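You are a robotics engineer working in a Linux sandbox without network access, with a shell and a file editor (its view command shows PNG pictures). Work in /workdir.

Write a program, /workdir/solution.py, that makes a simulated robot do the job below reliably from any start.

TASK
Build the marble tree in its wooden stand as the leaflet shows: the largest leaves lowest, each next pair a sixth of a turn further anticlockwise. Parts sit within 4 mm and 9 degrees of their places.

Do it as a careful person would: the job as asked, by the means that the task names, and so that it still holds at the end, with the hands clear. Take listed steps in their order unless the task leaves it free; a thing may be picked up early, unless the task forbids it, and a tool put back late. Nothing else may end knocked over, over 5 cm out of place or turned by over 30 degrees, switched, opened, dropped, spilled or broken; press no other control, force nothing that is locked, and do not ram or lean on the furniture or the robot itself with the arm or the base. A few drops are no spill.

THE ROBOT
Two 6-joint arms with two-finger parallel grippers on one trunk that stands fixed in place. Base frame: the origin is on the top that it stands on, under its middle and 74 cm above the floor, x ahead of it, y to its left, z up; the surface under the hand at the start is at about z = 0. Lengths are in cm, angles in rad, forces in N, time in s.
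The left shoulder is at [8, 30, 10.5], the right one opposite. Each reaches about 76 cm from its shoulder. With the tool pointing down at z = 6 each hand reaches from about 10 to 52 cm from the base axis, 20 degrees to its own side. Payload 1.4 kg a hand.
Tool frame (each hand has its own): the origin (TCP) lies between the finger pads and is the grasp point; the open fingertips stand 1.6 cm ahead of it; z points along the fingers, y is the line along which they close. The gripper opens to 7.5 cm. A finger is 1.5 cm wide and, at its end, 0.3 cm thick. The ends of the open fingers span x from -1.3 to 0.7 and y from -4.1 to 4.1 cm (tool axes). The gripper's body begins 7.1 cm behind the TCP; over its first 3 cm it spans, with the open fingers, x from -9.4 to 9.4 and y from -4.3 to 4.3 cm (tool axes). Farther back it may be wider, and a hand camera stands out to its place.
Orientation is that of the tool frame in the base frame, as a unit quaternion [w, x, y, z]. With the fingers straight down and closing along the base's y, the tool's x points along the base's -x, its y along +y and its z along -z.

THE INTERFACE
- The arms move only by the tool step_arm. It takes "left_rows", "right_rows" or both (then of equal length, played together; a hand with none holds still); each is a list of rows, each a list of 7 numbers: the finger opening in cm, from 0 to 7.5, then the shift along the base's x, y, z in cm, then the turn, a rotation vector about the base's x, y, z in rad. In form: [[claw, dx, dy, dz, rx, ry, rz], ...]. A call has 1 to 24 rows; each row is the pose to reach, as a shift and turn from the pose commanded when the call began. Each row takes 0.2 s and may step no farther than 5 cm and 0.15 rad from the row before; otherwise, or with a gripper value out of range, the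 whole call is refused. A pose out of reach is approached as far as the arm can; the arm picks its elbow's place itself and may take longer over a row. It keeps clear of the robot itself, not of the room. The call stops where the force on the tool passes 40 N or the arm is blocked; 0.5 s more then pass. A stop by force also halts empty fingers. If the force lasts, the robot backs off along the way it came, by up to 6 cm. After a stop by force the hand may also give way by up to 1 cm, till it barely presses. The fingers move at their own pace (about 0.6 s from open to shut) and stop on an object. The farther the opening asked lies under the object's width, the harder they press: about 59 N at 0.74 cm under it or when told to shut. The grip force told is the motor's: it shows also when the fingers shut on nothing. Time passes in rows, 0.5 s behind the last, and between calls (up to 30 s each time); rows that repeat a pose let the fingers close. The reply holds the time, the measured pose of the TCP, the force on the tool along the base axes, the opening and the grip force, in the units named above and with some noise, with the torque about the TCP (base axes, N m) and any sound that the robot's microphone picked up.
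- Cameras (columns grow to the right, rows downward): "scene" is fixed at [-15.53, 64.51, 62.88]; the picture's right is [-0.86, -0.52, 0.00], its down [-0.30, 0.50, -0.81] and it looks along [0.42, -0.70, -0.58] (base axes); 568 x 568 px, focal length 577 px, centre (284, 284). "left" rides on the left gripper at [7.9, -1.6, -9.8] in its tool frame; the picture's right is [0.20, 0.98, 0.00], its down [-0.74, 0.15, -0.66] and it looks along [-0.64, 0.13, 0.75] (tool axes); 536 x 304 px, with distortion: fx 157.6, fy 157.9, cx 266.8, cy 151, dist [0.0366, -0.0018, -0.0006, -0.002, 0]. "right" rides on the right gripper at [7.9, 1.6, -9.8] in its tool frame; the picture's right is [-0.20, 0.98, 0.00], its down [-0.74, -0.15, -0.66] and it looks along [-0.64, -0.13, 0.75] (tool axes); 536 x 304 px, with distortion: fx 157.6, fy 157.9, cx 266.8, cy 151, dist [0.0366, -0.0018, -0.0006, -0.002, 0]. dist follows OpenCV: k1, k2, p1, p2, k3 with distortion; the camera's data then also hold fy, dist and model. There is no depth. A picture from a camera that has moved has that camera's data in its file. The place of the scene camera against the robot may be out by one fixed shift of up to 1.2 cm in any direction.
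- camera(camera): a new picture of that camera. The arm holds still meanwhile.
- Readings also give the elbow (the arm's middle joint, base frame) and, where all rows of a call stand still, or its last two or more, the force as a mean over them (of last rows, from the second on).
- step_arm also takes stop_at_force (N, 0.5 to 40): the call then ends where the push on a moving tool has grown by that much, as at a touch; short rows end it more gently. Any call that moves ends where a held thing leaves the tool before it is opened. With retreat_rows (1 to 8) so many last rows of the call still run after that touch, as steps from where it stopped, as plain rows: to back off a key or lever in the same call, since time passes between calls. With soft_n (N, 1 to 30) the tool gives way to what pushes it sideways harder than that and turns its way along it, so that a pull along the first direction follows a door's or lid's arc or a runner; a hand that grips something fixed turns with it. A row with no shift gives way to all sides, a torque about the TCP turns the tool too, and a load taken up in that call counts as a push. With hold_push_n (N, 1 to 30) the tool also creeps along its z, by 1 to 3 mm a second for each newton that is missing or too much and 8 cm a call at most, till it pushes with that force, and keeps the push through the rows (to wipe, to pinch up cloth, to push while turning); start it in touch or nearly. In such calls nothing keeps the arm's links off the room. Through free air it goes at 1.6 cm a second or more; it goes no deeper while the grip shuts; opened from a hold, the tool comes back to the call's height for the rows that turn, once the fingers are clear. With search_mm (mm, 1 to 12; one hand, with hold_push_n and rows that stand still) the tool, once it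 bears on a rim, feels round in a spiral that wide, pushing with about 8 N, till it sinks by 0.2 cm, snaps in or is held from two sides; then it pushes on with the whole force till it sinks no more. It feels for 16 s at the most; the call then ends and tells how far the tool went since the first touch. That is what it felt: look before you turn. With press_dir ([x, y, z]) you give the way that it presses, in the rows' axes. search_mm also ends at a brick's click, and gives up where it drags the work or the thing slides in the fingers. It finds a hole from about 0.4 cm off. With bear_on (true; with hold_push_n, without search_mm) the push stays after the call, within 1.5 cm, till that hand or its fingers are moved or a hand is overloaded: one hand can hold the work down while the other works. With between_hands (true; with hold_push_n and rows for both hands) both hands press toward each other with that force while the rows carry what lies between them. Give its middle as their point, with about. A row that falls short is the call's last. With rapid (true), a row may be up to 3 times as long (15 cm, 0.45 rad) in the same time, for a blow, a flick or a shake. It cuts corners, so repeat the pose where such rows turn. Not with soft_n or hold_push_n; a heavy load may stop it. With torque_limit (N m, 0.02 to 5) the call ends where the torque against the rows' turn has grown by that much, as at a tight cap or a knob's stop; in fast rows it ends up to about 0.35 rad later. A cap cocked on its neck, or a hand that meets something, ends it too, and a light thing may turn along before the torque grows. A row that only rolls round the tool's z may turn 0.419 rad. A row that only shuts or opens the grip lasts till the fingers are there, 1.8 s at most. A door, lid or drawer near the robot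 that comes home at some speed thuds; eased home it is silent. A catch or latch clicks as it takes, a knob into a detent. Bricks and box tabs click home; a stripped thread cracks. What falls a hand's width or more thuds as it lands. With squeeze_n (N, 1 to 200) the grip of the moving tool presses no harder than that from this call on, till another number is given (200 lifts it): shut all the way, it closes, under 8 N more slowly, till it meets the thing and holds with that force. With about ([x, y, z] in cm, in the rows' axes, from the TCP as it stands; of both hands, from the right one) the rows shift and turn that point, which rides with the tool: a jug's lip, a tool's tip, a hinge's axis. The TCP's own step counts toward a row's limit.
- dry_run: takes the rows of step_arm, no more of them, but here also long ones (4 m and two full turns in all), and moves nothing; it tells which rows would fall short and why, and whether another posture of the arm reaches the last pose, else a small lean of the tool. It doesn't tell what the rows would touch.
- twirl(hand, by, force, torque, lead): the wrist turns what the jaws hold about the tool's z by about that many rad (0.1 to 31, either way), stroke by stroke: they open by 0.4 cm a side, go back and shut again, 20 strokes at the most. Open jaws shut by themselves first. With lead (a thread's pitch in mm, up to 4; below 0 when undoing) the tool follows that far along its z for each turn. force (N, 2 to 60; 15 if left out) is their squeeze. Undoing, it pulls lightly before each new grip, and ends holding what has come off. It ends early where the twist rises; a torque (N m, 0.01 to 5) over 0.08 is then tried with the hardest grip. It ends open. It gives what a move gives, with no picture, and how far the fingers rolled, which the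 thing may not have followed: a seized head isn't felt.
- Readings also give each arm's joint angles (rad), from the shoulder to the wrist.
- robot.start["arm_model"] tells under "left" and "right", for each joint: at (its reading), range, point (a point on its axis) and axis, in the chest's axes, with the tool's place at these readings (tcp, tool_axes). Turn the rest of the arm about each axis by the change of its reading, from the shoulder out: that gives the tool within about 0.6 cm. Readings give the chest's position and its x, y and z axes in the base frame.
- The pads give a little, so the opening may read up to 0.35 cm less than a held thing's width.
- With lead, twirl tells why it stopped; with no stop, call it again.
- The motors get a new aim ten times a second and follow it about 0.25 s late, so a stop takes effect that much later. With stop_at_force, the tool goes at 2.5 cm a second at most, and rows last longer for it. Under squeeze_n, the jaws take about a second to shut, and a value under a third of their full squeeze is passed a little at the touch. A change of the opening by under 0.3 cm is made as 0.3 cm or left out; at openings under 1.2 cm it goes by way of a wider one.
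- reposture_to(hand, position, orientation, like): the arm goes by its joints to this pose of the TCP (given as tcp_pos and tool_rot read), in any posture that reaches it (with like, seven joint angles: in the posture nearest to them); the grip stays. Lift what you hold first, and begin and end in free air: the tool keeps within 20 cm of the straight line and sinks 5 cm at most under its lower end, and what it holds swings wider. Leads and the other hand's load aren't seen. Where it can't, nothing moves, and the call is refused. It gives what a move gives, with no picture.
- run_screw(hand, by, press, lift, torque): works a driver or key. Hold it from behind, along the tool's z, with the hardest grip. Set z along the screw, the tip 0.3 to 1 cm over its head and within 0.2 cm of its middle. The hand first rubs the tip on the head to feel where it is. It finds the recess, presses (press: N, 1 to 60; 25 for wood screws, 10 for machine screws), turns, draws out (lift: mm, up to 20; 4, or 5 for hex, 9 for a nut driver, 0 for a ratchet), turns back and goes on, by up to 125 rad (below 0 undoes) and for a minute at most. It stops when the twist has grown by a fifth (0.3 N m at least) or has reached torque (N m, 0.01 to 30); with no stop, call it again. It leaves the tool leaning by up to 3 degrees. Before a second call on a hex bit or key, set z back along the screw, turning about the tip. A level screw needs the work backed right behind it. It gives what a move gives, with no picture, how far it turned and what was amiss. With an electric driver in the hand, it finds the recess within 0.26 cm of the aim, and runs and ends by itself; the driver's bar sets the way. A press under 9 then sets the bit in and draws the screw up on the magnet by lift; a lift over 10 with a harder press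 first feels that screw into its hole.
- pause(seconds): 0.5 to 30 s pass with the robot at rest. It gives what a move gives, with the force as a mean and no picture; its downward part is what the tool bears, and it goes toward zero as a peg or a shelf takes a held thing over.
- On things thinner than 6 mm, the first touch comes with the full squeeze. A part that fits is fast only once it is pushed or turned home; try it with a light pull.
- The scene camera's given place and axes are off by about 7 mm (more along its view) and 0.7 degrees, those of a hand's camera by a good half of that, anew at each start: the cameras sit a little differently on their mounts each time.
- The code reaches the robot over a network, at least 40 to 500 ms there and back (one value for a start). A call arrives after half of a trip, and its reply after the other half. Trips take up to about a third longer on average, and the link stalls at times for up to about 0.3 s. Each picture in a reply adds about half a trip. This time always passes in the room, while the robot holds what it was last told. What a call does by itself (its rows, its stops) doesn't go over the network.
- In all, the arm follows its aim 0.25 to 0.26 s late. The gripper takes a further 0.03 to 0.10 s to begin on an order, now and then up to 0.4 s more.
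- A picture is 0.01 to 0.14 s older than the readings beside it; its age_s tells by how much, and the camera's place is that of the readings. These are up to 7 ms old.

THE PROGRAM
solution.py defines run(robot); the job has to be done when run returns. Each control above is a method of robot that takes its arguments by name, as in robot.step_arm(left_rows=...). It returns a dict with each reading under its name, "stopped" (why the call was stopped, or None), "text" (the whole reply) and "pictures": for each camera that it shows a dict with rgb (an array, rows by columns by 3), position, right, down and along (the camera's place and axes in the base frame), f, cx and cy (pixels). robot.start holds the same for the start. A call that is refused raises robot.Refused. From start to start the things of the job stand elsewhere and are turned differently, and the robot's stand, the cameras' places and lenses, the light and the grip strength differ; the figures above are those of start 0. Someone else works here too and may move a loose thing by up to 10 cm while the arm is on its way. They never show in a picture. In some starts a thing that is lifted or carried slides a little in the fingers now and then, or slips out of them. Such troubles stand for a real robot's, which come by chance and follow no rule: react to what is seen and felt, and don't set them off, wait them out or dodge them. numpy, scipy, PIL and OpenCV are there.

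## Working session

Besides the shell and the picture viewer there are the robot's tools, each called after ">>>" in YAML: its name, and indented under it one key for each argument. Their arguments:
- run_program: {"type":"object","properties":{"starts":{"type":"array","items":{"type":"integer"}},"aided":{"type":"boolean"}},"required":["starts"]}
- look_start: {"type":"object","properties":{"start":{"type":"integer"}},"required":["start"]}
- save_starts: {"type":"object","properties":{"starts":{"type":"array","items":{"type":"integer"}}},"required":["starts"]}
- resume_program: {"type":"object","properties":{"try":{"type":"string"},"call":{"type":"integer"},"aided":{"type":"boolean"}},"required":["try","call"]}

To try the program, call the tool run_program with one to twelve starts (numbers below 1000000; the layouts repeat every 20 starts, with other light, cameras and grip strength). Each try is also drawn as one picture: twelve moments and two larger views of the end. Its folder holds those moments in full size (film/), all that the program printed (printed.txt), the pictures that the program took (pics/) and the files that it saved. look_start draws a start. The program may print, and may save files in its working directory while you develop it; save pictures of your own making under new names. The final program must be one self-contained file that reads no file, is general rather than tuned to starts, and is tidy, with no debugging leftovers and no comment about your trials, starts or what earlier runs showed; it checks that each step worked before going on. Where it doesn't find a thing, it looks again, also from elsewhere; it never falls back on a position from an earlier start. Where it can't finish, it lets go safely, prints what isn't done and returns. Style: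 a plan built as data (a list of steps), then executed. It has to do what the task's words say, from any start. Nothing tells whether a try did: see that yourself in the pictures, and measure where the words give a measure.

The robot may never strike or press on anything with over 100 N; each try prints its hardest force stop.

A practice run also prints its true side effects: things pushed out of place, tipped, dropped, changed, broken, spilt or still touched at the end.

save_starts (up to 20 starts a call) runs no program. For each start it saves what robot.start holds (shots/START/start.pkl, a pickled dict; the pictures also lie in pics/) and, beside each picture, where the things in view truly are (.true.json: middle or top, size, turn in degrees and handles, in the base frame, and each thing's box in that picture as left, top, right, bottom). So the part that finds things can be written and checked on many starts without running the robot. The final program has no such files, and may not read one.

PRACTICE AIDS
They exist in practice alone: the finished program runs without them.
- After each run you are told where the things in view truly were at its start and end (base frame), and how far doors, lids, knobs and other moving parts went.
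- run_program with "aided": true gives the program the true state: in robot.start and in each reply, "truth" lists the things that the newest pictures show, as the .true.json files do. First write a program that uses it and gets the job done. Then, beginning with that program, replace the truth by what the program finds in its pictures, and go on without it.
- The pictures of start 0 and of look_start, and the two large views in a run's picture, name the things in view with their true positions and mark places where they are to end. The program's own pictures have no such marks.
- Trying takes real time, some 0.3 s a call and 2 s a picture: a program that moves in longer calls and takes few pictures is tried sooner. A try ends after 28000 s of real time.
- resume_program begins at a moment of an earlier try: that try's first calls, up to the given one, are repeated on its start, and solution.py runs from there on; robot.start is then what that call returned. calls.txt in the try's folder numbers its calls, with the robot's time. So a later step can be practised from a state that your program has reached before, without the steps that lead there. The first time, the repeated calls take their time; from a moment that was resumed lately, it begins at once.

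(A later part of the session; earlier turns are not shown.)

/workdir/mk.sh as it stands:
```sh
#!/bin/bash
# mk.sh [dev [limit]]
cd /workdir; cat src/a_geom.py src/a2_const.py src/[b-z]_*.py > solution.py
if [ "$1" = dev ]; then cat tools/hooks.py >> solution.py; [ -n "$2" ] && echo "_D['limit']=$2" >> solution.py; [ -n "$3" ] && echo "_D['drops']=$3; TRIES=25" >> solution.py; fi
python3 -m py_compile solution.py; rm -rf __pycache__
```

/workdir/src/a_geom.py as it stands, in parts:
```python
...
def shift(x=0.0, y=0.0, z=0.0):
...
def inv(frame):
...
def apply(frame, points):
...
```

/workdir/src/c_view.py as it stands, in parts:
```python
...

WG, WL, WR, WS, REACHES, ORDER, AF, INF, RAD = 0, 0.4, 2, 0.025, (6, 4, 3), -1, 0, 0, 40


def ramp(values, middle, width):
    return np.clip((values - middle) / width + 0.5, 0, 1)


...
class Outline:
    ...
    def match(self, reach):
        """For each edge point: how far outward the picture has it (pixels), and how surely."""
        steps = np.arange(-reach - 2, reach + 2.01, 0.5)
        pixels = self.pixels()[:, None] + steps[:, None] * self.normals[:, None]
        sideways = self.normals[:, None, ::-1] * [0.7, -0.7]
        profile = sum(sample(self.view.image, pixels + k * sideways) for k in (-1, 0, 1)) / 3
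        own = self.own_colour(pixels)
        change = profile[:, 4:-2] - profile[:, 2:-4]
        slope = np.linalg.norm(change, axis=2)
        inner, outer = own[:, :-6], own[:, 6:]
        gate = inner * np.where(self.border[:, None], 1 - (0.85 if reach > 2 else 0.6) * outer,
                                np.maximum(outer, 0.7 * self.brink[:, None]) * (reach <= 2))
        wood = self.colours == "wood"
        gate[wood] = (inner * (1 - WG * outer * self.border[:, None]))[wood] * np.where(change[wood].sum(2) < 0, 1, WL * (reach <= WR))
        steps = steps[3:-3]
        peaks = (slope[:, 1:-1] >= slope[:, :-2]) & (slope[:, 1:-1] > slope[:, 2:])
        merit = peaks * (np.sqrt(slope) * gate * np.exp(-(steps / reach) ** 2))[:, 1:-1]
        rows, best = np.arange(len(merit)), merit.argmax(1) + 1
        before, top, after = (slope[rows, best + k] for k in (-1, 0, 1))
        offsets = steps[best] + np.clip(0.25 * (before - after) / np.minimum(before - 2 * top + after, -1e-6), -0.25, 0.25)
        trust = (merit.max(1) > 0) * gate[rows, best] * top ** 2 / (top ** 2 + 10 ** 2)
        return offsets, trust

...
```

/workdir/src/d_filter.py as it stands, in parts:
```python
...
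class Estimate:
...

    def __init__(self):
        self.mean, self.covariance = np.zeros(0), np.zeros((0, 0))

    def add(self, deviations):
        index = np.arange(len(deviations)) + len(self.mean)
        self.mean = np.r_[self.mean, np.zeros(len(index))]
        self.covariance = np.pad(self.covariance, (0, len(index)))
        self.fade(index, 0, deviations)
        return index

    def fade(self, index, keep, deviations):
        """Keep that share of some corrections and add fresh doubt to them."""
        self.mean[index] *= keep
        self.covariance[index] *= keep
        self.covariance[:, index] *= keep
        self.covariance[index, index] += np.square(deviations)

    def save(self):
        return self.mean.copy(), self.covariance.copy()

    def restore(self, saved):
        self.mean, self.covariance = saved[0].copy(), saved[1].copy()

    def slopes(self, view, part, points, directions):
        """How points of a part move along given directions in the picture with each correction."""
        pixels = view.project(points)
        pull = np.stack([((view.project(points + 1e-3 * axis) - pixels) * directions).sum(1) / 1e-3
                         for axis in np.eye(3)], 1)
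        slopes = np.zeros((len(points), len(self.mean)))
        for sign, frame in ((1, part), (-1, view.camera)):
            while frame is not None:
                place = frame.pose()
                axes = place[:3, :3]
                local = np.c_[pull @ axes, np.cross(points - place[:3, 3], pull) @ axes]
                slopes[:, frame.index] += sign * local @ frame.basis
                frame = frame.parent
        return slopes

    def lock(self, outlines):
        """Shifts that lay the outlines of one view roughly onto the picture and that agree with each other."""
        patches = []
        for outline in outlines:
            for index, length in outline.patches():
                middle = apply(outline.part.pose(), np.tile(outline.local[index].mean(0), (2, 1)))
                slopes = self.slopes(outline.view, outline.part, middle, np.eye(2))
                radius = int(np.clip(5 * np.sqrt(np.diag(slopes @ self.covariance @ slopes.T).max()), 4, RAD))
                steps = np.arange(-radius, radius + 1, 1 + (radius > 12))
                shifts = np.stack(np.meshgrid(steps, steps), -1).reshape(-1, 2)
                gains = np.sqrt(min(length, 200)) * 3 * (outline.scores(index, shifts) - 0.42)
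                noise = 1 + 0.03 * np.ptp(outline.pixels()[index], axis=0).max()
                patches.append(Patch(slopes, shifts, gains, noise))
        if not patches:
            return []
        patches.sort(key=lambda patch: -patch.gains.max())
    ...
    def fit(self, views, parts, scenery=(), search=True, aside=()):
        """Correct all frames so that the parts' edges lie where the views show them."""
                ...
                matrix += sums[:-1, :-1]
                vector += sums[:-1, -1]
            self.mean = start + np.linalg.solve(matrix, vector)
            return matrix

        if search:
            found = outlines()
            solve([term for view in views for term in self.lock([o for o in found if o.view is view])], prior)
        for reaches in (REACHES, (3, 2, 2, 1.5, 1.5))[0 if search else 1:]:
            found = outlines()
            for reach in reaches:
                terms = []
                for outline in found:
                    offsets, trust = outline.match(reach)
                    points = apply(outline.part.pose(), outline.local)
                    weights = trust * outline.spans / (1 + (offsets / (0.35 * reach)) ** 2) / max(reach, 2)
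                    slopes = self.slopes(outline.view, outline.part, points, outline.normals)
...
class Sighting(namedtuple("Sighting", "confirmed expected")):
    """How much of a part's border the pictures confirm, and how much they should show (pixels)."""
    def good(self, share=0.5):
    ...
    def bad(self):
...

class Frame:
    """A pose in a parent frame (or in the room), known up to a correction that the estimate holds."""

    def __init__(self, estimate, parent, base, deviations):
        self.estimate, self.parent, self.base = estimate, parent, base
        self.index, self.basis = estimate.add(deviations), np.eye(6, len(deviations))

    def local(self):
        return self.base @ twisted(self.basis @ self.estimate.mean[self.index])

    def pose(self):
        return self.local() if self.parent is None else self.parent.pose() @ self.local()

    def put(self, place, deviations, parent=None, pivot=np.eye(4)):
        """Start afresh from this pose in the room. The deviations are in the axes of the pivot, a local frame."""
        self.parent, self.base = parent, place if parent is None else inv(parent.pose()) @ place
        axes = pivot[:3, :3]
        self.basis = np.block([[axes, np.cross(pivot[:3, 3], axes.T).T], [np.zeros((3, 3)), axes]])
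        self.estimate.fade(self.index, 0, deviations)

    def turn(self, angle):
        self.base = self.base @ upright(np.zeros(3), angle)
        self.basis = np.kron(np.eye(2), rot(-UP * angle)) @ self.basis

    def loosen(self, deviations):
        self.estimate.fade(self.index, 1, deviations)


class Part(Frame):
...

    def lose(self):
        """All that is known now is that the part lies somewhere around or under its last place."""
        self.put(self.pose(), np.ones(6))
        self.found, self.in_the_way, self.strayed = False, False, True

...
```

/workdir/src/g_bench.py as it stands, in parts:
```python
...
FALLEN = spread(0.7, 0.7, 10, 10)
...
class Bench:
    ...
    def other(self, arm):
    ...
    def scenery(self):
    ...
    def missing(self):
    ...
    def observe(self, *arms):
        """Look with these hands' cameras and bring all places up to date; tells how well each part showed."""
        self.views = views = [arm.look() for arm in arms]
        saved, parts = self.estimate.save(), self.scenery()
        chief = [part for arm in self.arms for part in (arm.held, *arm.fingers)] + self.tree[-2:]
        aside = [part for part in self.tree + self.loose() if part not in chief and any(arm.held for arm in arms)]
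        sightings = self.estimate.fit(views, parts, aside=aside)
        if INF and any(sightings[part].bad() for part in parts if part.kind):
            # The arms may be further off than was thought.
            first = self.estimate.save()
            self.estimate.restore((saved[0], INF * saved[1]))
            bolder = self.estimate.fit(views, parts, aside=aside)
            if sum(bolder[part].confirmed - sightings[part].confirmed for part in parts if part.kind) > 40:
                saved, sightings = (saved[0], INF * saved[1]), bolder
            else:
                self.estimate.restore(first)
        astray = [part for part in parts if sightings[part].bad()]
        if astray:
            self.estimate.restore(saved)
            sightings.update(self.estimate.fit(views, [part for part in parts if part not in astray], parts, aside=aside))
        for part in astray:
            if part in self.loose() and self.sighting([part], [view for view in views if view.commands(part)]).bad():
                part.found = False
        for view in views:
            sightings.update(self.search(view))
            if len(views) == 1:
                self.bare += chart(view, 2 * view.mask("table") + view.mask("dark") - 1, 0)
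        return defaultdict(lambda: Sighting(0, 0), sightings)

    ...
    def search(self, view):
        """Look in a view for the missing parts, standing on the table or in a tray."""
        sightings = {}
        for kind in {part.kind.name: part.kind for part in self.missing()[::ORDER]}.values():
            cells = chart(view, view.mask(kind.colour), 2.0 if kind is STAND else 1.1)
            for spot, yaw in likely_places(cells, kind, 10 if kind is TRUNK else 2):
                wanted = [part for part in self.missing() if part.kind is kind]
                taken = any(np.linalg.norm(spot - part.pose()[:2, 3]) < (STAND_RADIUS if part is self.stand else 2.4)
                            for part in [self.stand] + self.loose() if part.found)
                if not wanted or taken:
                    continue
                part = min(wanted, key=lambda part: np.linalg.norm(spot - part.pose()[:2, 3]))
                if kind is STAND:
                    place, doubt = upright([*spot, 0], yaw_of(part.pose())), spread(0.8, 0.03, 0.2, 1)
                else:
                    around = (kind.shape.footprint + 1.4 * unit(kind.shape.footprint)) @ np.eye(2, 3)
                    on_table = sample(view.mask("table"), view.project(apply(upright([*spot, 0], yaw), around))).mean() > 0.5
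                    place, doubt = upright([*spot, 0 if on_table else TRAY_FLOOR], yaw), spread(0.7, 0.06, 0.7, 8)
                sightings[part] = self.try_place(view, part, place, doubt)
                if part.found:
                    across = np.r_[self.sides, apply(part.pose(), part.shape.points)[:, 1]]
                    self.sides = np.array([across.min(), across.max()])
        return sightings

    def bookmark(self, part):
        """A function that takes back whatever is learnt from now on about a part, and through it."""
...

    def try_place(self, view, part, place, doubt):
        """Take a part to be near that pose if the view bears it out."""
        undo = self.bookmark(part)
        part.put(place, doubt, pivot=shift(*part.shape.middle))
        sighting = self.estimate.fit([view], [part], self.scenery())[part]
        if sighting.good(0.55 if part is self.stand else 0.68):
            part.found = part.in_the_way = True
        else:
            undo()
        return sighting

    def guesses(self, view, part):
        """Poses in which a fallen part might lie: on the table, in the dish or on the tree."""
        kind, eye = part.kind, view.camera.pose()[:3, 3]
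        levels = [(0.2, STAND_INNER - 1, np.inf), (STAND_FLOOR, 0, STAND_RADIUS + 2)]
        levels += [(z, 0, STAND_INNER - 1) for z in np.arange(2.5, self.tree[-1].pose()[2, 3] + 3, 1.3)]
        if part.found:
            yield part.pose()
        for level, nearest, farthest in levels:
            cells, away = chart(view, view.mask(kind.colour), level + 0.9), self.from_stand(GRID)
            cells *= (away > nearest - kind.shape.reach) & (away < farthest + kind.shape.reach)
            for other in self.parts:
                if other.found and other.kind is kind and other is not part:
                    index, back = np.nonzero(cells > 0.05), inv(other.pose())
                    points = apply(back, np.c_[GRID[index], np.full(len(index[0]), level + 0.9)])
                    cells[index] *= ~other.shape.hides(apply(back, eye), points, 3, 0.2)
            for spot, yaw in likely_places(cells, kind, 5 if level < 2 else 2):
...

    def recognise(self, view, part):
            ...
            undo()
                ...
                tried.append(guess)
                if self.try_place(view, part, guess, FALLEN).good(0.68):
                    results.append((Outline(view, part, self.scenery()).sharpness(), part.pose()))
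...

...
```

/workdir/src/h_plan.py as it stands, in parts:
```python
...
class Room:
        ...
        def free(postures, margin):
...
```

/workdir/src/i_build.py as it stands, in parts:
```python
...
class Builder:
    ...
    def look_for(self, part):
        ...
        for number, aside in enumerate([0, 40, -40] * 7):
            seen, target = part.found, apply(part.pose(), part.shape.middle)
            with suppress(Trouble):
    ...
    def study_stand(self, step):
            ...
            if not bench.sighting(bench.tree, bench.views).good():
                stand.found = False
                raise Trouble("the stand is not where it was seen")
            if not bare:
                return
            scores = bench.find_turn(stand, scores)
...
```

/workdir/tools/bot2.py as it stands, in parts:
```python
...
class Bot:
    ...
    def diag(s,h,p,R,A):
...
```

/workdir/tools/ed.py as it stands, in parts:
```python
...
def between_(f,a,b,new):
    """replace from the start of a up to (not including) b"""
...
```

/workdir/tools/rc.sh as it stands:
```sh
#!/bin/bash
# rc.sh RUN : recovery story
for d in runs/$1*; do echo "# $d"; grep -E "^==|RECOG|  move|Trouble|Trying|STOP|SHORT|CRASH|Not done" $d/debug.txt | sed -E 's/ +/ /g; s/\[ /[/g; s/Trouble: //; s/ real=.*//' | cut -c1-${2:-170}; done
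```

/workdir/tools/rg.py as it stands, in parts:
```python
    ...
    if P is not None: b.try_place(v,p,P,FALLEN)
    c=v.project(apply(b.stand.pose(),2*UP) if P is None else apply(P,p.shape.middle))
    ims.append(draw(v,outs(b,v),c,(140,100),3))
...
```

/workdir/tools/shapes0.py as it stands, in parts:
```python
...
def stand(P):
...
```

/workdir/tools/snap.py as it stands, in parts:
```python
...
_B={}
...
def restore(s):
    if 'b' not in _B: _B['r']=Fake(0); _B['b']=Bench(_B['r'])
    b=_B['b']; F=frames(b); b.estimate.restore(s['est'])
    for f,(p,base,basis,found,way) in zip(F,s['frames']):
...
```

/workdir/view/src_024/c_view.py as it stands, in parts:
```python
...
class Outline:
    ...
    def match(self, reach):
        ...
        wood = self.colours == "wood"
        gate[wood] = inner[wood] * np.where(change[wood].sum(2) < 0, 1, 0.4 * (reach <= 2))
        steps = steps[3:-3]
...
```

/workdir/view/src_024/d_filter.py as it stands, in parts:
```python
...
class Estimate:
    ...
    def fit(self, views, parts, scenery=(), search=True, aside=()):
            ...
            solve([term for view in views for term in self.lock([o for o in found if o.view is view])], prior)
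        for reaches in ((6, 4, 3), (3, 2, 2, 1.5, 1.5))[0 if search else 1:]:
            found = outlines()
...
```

```bash
cd /workdir; export OMP_NUM_THREADS=1 OPENBLAS_NUM_THREADS=1; tools/edit.sh <<'E'
between_('d_filter.py',"    def __init__(self):\n        self.mean","    def slopes(",'''    def __init__(self):
        self.mean, self.covariance = np.zeros(0), np.zeros((0, 0))
        self.unseen = np.zeros(0)  # The variances as they would be without any picture.

    def add(self, deviations):
        index = np.arange(len(deviations)) + len(self.mean)
        self.restore([np.pad(values, (0, len(index))) for values in self.save()])
        self.fade(index, 0, deviations)
        return index

    def fade(self, index, keep, deviations):
        """Keep that share of some corrections and add fresh doubt to them."""
        self.mean[index] *= keep
        self.covariance[index] *= keep
        self.covariance[:, index] *= keep
        self.covariance[index, index] += np.square(deviations)
        self.unseen[index] = keep ** 2 * self.unseen[index] + np.square(deviations)

    def discount(self, share):
        """Give all pictures so far only that share of their weight."""
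        weight = share * np.linalg.inv(self.covariance)
        self.covariance = np.linalg.inv(weight + np.diag((1 - share) / self.unseen))
        self.mean = self.covariance @ weight @ self.mean

    def save(self):
        return self.mean.copy(), self.covariance.copy(), self.unseen.copy()

    def restore(self, saved):
        self.mean, self.covariance, self.unseen = (values.copy() for values in saved)

''')
between_('g_bench.py',"        if INF and any(","        astray = [",'''        if any(sightings[part].bad() for part in parts if part.kind):
            first = self.estimate.save()
            self.estimate.restore(saved)
            self.estimate.discount(1 / INF)  # The arms may be further off than was thought.
            wary, second = self.estimate.save(), self.estimate.fit(views, parts, aside=aside)
            if sum(second[part].confirmed - sightings[part].confirmed for part in parts if part.kind) > 40:
                saved, sightings = wary, second
            else:
                self.estimate.restore(first)
''')
sub('/workdir/tools/snap.py',"b.estimate.restore(s['est'])","b.estimate.restore(s['est'] if len(s['est'])==3 else (*s['est'],_B.setdefault('u',b.estimate.unseen.copy())))")
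E
grep -n "saved\[\|\.save()\[" src/*.py tools/rel.py tools/sim.py | head; for o in "INF=16;RAD=60" "INF=50;RAD=60;REACHES=(9,6,4,3)" "INF=16;RAD=60;REACHES=(9,6,4,3)"; do echo "## $o"; V=1 python3 tools/sv.py 4 "$o" | cut -c1-520; done
```

```text
## INF=16;RAD=60
56 cases; missed 2 z 50/90/max [ 3.46  7.72 11.61] err [0.65 1.34 2.27] late -0.98 agree [0.06 0.56 0.75]
0/1:z0.0,nan,[0.   0.18 0.16 0.09] 12/2:z0.0,nan,[0.   0.5  0.17 0.05] 2/1:z8.4,1.8,[0.19 0.62 0.69 0.23] 2/2:z2.8,0.5,[0.   0.78 0.87 0.  ] 2/3:z3.9,1.1,[0.   0.8  0.82 0.  ] 5/1:z7.8,0.9,[0.   0.83 0.39 0.5 ] 6/3:z2.4,0.7,[0.   0.56 0.07 0.06] 7/0:z2.8,0.8,[0.28 0.63 0.11 0.19] 7/1:z2.9,0.9,[0.26 0.59 0.27 0.19] 4/3:z11.6,2.3,[0.   0.38 0.77 0.63 0.84]
## INF=50;RAD=60;REACHES=(9,6,4,3)
56 cases; missed 2 z 50/90/max [ 3.54  7.75 11.61] err [0.63 1.36 2.29] late -1.0 agree [0.45 0.64 0.79]
0/1:z0.0,nan,[0.   0.16 0.24 0.08] 12/2:z0.0,nan,[0.   0.51 0.23 0.11] 2/1:z8.3,0.9,[0.18 0.62 0.7  0.47] 5/1:z7.8,1.7,[0.   0.84 0.15 0.37] 4/3:z11.6,2.3,[0.   0.5  0.75 0.61 0.83]
## INF=16;RAD=60;REACHES=(9,6,4,3)
56 cases; missed 2 z 50/90/max [ 3.54  7.75 11.61] err [0.63 1.61 2.29] late -1.0 agree [0.18 0.63 0.78]
0/1:z0.0,nan,[0.   0.16 0.24 0.09] 12/2:z0.0,nan,[0.   0.51 0.23 0.11] 2/1:z8.3,1.9,[0.18 0.62 0.66 0.2 ] 2/2:z2.8,0.5,[0.   0.77 0.88 0.  ] 5/1:z7.8,1.7,[0.   0.84 0.15 0.37] 7/2:z5.0,0.1,[0.27 0.77 0.47 0.49] 3/1:z7.7,0.5,[0.13 0.83 0.48 0.49] 4/3:z11.6,2.3,[0.   0.5  0.75 0.61 0.83]
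```

```bash
cd /workdir; export OMP_NUM_THREADS=1 OPENBLAS_NUM_THREADS=1; tools/edit.sh <<'E'
sub('d_filter.py',"    def save(self):",'''    def free(self, index, deviations):
        """Take back nearly all of the weight that these deviations gave to a first guess."""
        weight = np.linalg.inv(self.covariance)
        pull = weight @ self.mean
        weight[index, index] -= 0.99 / np.square(deviations)
        self.covariance = np.linalg.inv(weight)
        self.mean = self.covariance @ pull
        self.unseen[index] *= 100

    def save(self):''')
sub('g_bench.py',"            part.found = part.in_the_way = True\n        else:\n            undo()","            part.found = part.in_the_way = True\n            self.estimate.free(part.index[:2], doubt[:2])\n        else:\n            undo()")
sub('g_bench.py',"if any(sightings[part].bad() for","if INF and any(sightings[part].bad() for")
E
for o in "INF=0;RAD=60" "INF=0;RAD=60;ORDER=1" "INF=16;RAD=60" "INF=16;RAD=60;REACHES=(9,6,4,3)"; do echo "## $o"; V=1 python3 tools/sv.py 4 "$o" | cut -c1-520; done
```

```text
## INF=0;RAD=60
56 cases; missed 1 z 50/90/max [1.32 2.47 3.8 ] err [0.3  0.62 1.11] late -0.93 agree [0.64 0.7  0.83]
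6/3:z0.0,nan,[0.   0.49 0.13 0.12]
## INF=0;RAD=60;ORDER=1
56 cases; missed 1 z 50/90/max [1.42 4.4  6.18] err [0.38 0.91 2.27] late -1.34 agree [0.17 0.67 0.81]
2/1:z6.2,2.3,[0.   0.64 0.58 0.49] 5/1:z5.6,0.2,[0.   0.63 0.98 0.  ] 5/2:z4.6,0.5,[0.   0.6  0.99 0.  ] 6/3:z0.0,nan,[0.   0.44 0.14 0.14] 13/0:z5.5,1.8,[0.41 0.59 0.19]
## INF=16;RAD=60
56 cases; missed 1 z 50/90/max [1.32 2.45 3.8 ] err [0.32 0.64 1.11] late -0.93 agree [0.64 0.69 0.82]
6/3:z0.0,nan,[0.   0.49 0.13 0.12]
## INF=16;RAD=60;REACHES=(9,6,4,3)
56 cases; missed 1 z 50/90/max [1.32 2.52 3.8 ] err [0.32 0.64 1.13] late -0.96 agree [0.64 0.68 0.83]
6/3:z0.0,nan,[0.   0.48 0.13 0.12]
```

```bash
cd /workdir; export OMP_NUM_THREADS=1 OPENBLAS_NUM_THREADS=1; tools/edit.sh <<'E'
between_('c_view.py',"WG, WL, WR","def ramp(","")
sub('c_view.py',"(inner * (1 - WG * outer * self.border[:, None]))[wood] * np.where(change[wood].sum(2) < 0, 1, WL * (reach <= WR))","inner[wood] * np.where(change[wood].sum(2) < 0, 1, 0.4 * (reach <= 2))")
sub('d_filter.py',"4, RAD))","4, 60))")
sub('d_filter.py',"(REACHES, (3","((6, 4, 3), (3")
between_('g_bench.py',"        if INF and any(","        astray = [","")
sub('g_bench.py',"for part in self.missing()[::ORDER]}.values():","for part in self.missing()[::-1]}.values():  # The stand is the least distinct.")
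sub('i_build.py',"""                stand.found = False
""","""                stand.found = False
                bench.estimate.discount(0.1)
                bench.search(bench.views[0])
""")
E
V=1 python3 tools/sv.py 10 | cut -c1-700; python3 tools/rel.py "pass" 2>&1 | tail -3; ./mk.sh dev 7 '{1:2,3:2,5:2}'
```

```text
140 cases; missed 1 z 50/90/max [1.42 2.46 3.8 ] err [0.36 0.72 1.11] late -0.89 agree [0.62 0.7  0.83]
12/5:z1.3,0.4,[0.   0.63 0.53 0.38] 6/3:z0.0,nan,[0.   0.49 0.13 0.12] 7/7:z1.7,0.7,[0.19 0.78 0.07 0.06]
trunk 54 mean [-0.   -0.01  0.04 -0.5 ] sd [0.05 0.04 0.05 0.83] |h| 50/90/max [0.06 0.09 0.11] >.14: 0 (was 0 ) seen10% [0.88 0.84 0.75]
leaf 54 mean [-0.02  0.01  0.02  0.35] sd [0.05 0.05 0.05 0.62] |h| 50/90/max [0.07 0.11 0.13] >.14: 0 (was 4 ) seen10% [0.86 0.86 0.87]
bud 7 mean [0.01 0.02 0.06 0.67] sd [0.04 0.05 0.03 0.55] |h| 50/90/max [0.06 0.11 0.11] >.14: 0 (was 2 ) seen10% [0.93 0.95 0.91]
```

>>> run_program:
  starts: [13]
  aided: true

```text
start 13: the program ran to its end; ended at 629 s after 336 calls; force stops 0; side effects: none; picture: runs/028_start13/film.png
truly, at the start (base frame, cm): tree stand middle [28.6, -8.6, 1.4], turned -173.0 degrees; trunk piece middle [24.6, -28.2, 2.3], turned -90.0 degrees; purple leaf pair middle [30.2, 13.4, 1.0], turned -96.0 degrees; trunk piece middle [24.1, -34.4, 2.3], turned -109.0 degrees; blue leaf pair middle [23.1, 26.5, 1.0], turned -89.0 degrees; trunk piece middle [23.6, -40.6, 2.3], turned -73.0 degrees; green leaf pair middle [38.5, 26.4, 1.0], turned -98.0 degrees; trunk piece middle [30.8, -28.8, 2.3], turned -86.0 degrees; yellow leaf pair middle [37.9, 11.2, 1.0], turned -87.0 degrees; trunk piece middle [30.3, -34.9, 2.3], turned -101.0 degrees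; orange leaf pair middle [22.4, 11.3, 1.0], turned -100.0 degrees; trunk piece middle [29.8, -41.1, 2.3], turned -78.0 degrees; red leaf pair middle [30.9, 28.6, 1.0], turned -85.0 degrees; pink bud middle [36.5, -35.5, 2.5], turned -85.0 degrees; trunk tray middle [30.3, -34.9, 0.5], turned -95.0 degrees; leaf tray middle [30.5, 19.5, 0.5], turned -93.0 degrees
truly, at the end (base frame, cm): tree stand middle [28.6, -8.6, 1.4], turned -173.0 degrees; trunk piece middle [28.6, -8.6, 3.4], turned -173.0 degrees; purple leaf pair middle [28.6, -8.6, 3.6], turned -173.0 degrees; trunk piece middle [13.0, 5.6, 1.2], turned -136.0 degrees; blue leaf pair middle [28.6, -8.6, 6.2], turned -117.0 degrees; trunk piece middle [30.7, -11.6, 3.1], turned -98.0 degrees; green leaf pair middle [38.5, 26.4, 1.0], turned -98.0 degrees; trunk piece middle [28.6, -8.6, 6.0], turned -175.0 degrees; yellow leaf pair middle [37.9, 11.2, 1.0], turned -87.0 degrees; trunk piece middle [49.0, 1.8, 1.9], turned 171.0 degrees; orange leaf pair middle [22.4, 11.3, 1.0], turned -100.0 degrees; trunk piece middle [29.8, -41.1, 2.3], turned -78.0 degrees; red leaf pair middle [30.9, 28.6, 1.0], turned -85.0 degrees; pink bud middle [30.0, -29.1, 2.5], turned -87.0 degrees; trunk tray middle [30.3, -34.9, 0.5], turned -95.0 degrees; leaf tray middle [30.5, 19.5, 0.5], turned -93.0 degrees
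Not done: put on trunk piece 3, clear the hands
```

```bash
cd /workdir; tools/rc.sh 028 150 | uniq -c | cut -c6- | head -70
```

```text
 1 # runs/028_start13
 1 == find the parts call0 t=None
 1 == measure the stand call6 t=9.7
 1 == put on trunk piece 1 call12 t=18.2
 1  move right cost 0.46 true w1.2 at [24.5 -28.52 0.4 ] lean 0 (tilt 25 side -0 head -29) to [28.75 -8.8 1.6 ] lean 0 (tilt 25 side 0 head 37) cpu 5
 1 dev drop at [27.64 -11.95 7.27].
 1  RECOG [29.53 -14.68 2.33] lean 109 yaw -102 true [([29.5, -13.2, 2.4], 110, 2.0)] 0.8s
 1  RECOG [29.52 -14.6 2.34] lean 110 yaw -98 true [([29.5, -13.2, 2.4], 110, 2.0)] 0.9s
 1  move left cost 9.19 rough w1.2 at [29.22 -16.32 2.96] lean 110 (tilt 40 side -1 head -100) to [14.44 13.54 0.81] lean 36 (tilt -34 side 0 head 30) cp
 1  RECOG [14.51 14.2 1.87] lean 1 yaw -2 true [([14.3, 15.4, 1.9], 0, 96.0)] 0.8s
 1  RECOG [14.52 14.22 1.84] lean 1 yaw -22 true [([14.3, 15.4, 1.9], 0, 96.0)] 0.8s
 1  move left cost 0.74 true w1.2 at [14.51 14.24 0.04] lean 0 (tilt 25 side 0 head -103) to [28.61 -9.9 1.61] lean 0 (tilt 25 side -0 head -83) cpu 15
 1 dev drop at [25.98 -1.91 7.3 ].
 1  RECOG [29.74 -6.5 2.95] lean 0 yaw -105 true [([29.7, -5.2, 3.1], 0, -156.0)] 0.7s
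 1  RECOG [29.69 -6.57 3.08] lean 1 yaw -97 true [([29.7, -5.2, 3.1], 0, -156.0)] 0.7s
 1  move right cost 0.21 true w1.2 at [29.69 -6.54 1.17] lean 0 (tilt 25 side -0 head 52) to [28.57 -9.9 1.61] lean 0 (tilt 25 side 0 head 37) cpu 20
 1 == put on the purple leaves call93 t=174.6
 1  move left cost 0.66 true w2.8 at [30.5 12.08 0.36] lean 0 (tilt 25 side 0 head -6) to [28.63 -9.95 3.01] lean 0 (tilt 25 side -0 head -83) cpu 24
 1 == put on trunk piece 2 call149 t=264.6
 1  move right cost 0.87 true w1.2 at [23.66 -35.93 0.44] lean 0 (tilt 25 side 0 head -80) to [28.67 -9.91 4.18] lean 0 (tilt 25 side 0 head 37) cpu 32
 1 dev drop at [27.06 -9.38 10.55].
 1  RECOG [30.39 -30.33 2.39] lean 1 yaw -15 true [([13.0, 5.6, 1.2], 108, -136.0), ([30.8, -28.8, 2.3], 0, -86.0)] 0.7s
 1  RECOG [30.35 -30.58 2.27] lean 1 yaw -25 true [([13.0, 5.6, 1.2], 108, -136.0), ([30.8, -28.8, 2.3], 0, -86.0)] 0.9s
 1  move right cost 5.82 true w1.2 at [30.36 -30.56 0.4 ] lean 0 (tilt 25 side 0 head 11) to [28.52 -10.21 4.17] lean 0 (tilt 25 side 0 head 37) cpu 42
 1 dev drop at [28.48 -22.25 9.8 ].
 1  RECOG [29.9 -31.08 0.94] lean 92 yaw -137 true [([13.0, 5.6, 1.2], 108, -136.0), ([29.7, -28.7, 1.8], 90, -79.0)] 1.0s
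 1  RECOG [29.36 -30.43 1.43] lean 88 yaw 67 true [([13.0, 5.6, 1.2], 108, -136.0), ([29.7, -28.7, 1.8], 90, -79.0)] 1.1s
 1  move right cost 5.52 rough w2.8 at [29.24 -32.47 1.77] lean 90 (tilt -25 side -1 head 92) to [35.46 -22.5 0.59] lean 25 (tilt 40 side 0 head -0) cpu 
 1  RECOG [35.94 -22.44 1.89] lean 0 yaw 2 true [([13.0, 5.6, 1.2], 108, -136.0), ([36.4, -20.4, 1.9], 0, -177.0)] 1.0s
 1  RECOG [35.92 -22.43 1.91] lean 1 yaw 2 true [([13.0, 5.6, 1.2], 108, -136.0), ([36.4, -20.4, 1.9], 0, -177.0)] 1.0s
 1  move right cost 0.28 true w1.2 at [35.89 -22.45 0.11] lean 0 (tilt 25 side 0 head 32) to [28.42 -10.37 4.17] lean 0 (tilt 25 side 0 head 37) cpu 56
 1 == put on the blue leaves call224 t=413.3
 1  move left cost 1.86 true w2.8 at [23.48 24.97 0.43] lean 0 (tilt 16 side -0 head -44) to [28.43 -10.4 5.57] lean 0 (tilt 16 side -0 head -68) cpu 61
 1 == put on trunk piece 3 call293 t=526.2
 1  move right cost 0.51 true w1.2 at [22.72 -42.47 0.42] lean 0 (tilt 25 side -0 head -41) to [28.44 -10.4 6.78] lean 0 (tilt 25 side 0 head 36) cpu 71
 1 dev drop at [29.78 -16.66 12.76].
 1  RECOG [29.55 -37.04 2.16] lean 2 yaw 12 true [([13.0, 5.6, 1.2], 108, -136.0), ([30.3, -34.9, 2.3], 0, -101.0)] 1.5s
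 1  RECOG [29.38 -36.95 2.37] lean 0 yaw 17 true [([13.0, 5.6, 1.2], 108, -136.0), ([30.3, -34.9, 2.3], 0, -101.0)] 1.3s
 1  move right cost 5.93 true w1.2 at [29.45 -36.92 0.4 ] lean 0 (tilt 25 side 0 head -13) to [28.38 -10.46 6.78] lean 0 (tilt 25 side -0 head 36) cpu 82
 1 dev drop at [29.65 -9.62 11.68].
 1  RECOG [49.26 -0.44 1.72] lean 1 yaw -2 true [([13.0, 5.6, 1.2], 108, -136.0), ([49.0, 1.8, 1.9], 0, 171.0)] 1.1s
 1  RECOG [48.98 -0.43 1.82] lean 1 yaw -13 true [([13.0, 5.6, 1.2], 108, -136.0), ([49.0, 1.8, 1.9], 0, 171.0)] 1.1s
23 no hand can take the trunk piece.
 1 == clear the hands call335 t=623.8
 1 Not done: put on trunk piece 3, clear the hands
```

```bash
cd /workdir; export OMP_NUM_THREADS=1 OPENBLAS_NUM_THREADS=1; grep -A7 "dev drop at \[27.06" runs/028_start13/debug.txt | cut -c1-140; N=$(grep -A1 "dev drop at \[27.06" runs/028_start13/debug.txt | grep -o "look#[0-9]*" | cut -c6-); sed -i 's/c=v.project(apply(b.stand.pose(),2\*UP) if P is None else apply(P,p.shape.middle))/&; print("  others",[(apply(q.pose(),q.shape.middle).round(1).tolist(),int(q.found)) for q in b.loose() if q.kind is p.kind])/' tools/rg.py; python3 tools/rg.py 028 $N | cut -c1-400
```

```text
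Trouble: dev drop at [27.06 -9.38 10.55].
  look#35 call164 r sta0.90 pur0.93 yel0.91 ora0.76 bud0.98 tru0.84 tru0.64 tru0.82
      ABS [-0.32 -1.69 -0.05 20.65  0.45  0.  ]
    RECOG [ 30.39 -30.33   2.39] lean 1 yaw -15 true [([13.0, 5.6, 1.2], 108, -136.0), ([30.8, -28.8, 2.3], 0, -86.0)] 0.7s
  look#36 call166 r sta0.35 pur0.79 bud0.92 tru0.91 tru0.98 tru0.77 tru0.90 tru0.97
      ABS [-0.44 -1.77 -0.05  6.82  0.32  0.  ]
    RECOG [ 30.35 -30.58   2.27] lean 1 yaw -25 true [([13.0, 5.6, 1.2], 108, -136.0), ([30.8, -28.8, 2.3], 0, -86.0)] 0.9s
  move right cost 5.82 true w1.2 at [ 30.36 -30.56   0.4 ] lean 0 (tilt 25 side 0 head 11) to [ 28.52 -10.21   4.17] lean 0 (tilt 25 side 0 
35 97 guesses; [ 30.5 -30.5   2.3] l0>1 179/199 s59 | [32.5  1.5  1.4] l108>0 24/48 | [32.5  1.5  1.4] l108>0 23/63 | [32.5  1.5  1.4] l108>0 17/38 | [31.5  0.2  2.4] l108>0 7/79 | [31.5  0.2  2.4] l108>0 22/72
  others [([30.5, -30.5, 2.3], 1), ([29.8, -36.6, 2.3], 1), ([29.2, -42.9, 2.3], 1), ([30.3, -30.2, 2.5], 1), ([23.0, -42.2, 2.3], 1)]
```

```bash
cd /workdir; export OMP_NUM_THREADS=1 OPENBLAS_NUM_THREADS=1; tools/edit.sh <<'E'
between_('g_bench.py',"    def try_place(","    def guesses(",'''    def try_place(self, view, part, place, doubt):
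        """Take a part to be near that pose if the view bears it out, and if no other one is known to be there."""
        undo = self.bookmark(part)
        part.put(place, doubt, pivot=shift(*part.shape.middle))
        sighting = self.estimate.fit([view], [part], self.scenery())[part]
        twins = [other for other in self.parts if other.found and other.kind is part.kind and other is not part]
        if sighting.good(0.55 if part is self.stand else 0.68) and all(
                np.linalg.norm(other.middle() - part.middle()) > 1.9 for other in twins):
            part.found = part.in_the_way = True
            self.estimate.free(part.index[:2], doubt[:2])
            return sighting
        undo()
        return UNSEEN

''')
sub('g_bench.py',"if self.try_place(view, part, guess, FALLEN).good(0.68):","if self.try_place(view, part, guess, FALLEN).good():")
sub('g_bench.py',"defaultdict(lambda: Sighting(0, 0), sightings)","defaultdict(lambda: UNSEEN, sightings)")
sub('d_filter.py',"class Frame:","UNSEEN = Sighting(0, 0)\n\n\nclass Frame:")
sub('d_filter.py',"    def lose(self):","    def middle(self):\n        return apply(self.pose(), self.shape.middle)\n\n    def lose(self):")
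sub('i_build.py',"apply(part.pose(), part.shape.middle)","part.middle()")
E
./mk.sh dev; V=1 timeout 300 python3 tools/sim.py 14 2>&1 | tail -3 | cut -c1-200
```

```text
  blue l left cost 7.32 true w2.8 at [16.6 31.7  0. ] lean 0 (tilt -24 side 0 head 26) to [31.8 14.5  0.4] lean 0 (tilt -24 side 0 head -152) cpu 9
14 picks 14 calls 233 rows 1839 cpu 32 [233]Done: the marble tree is built.
```

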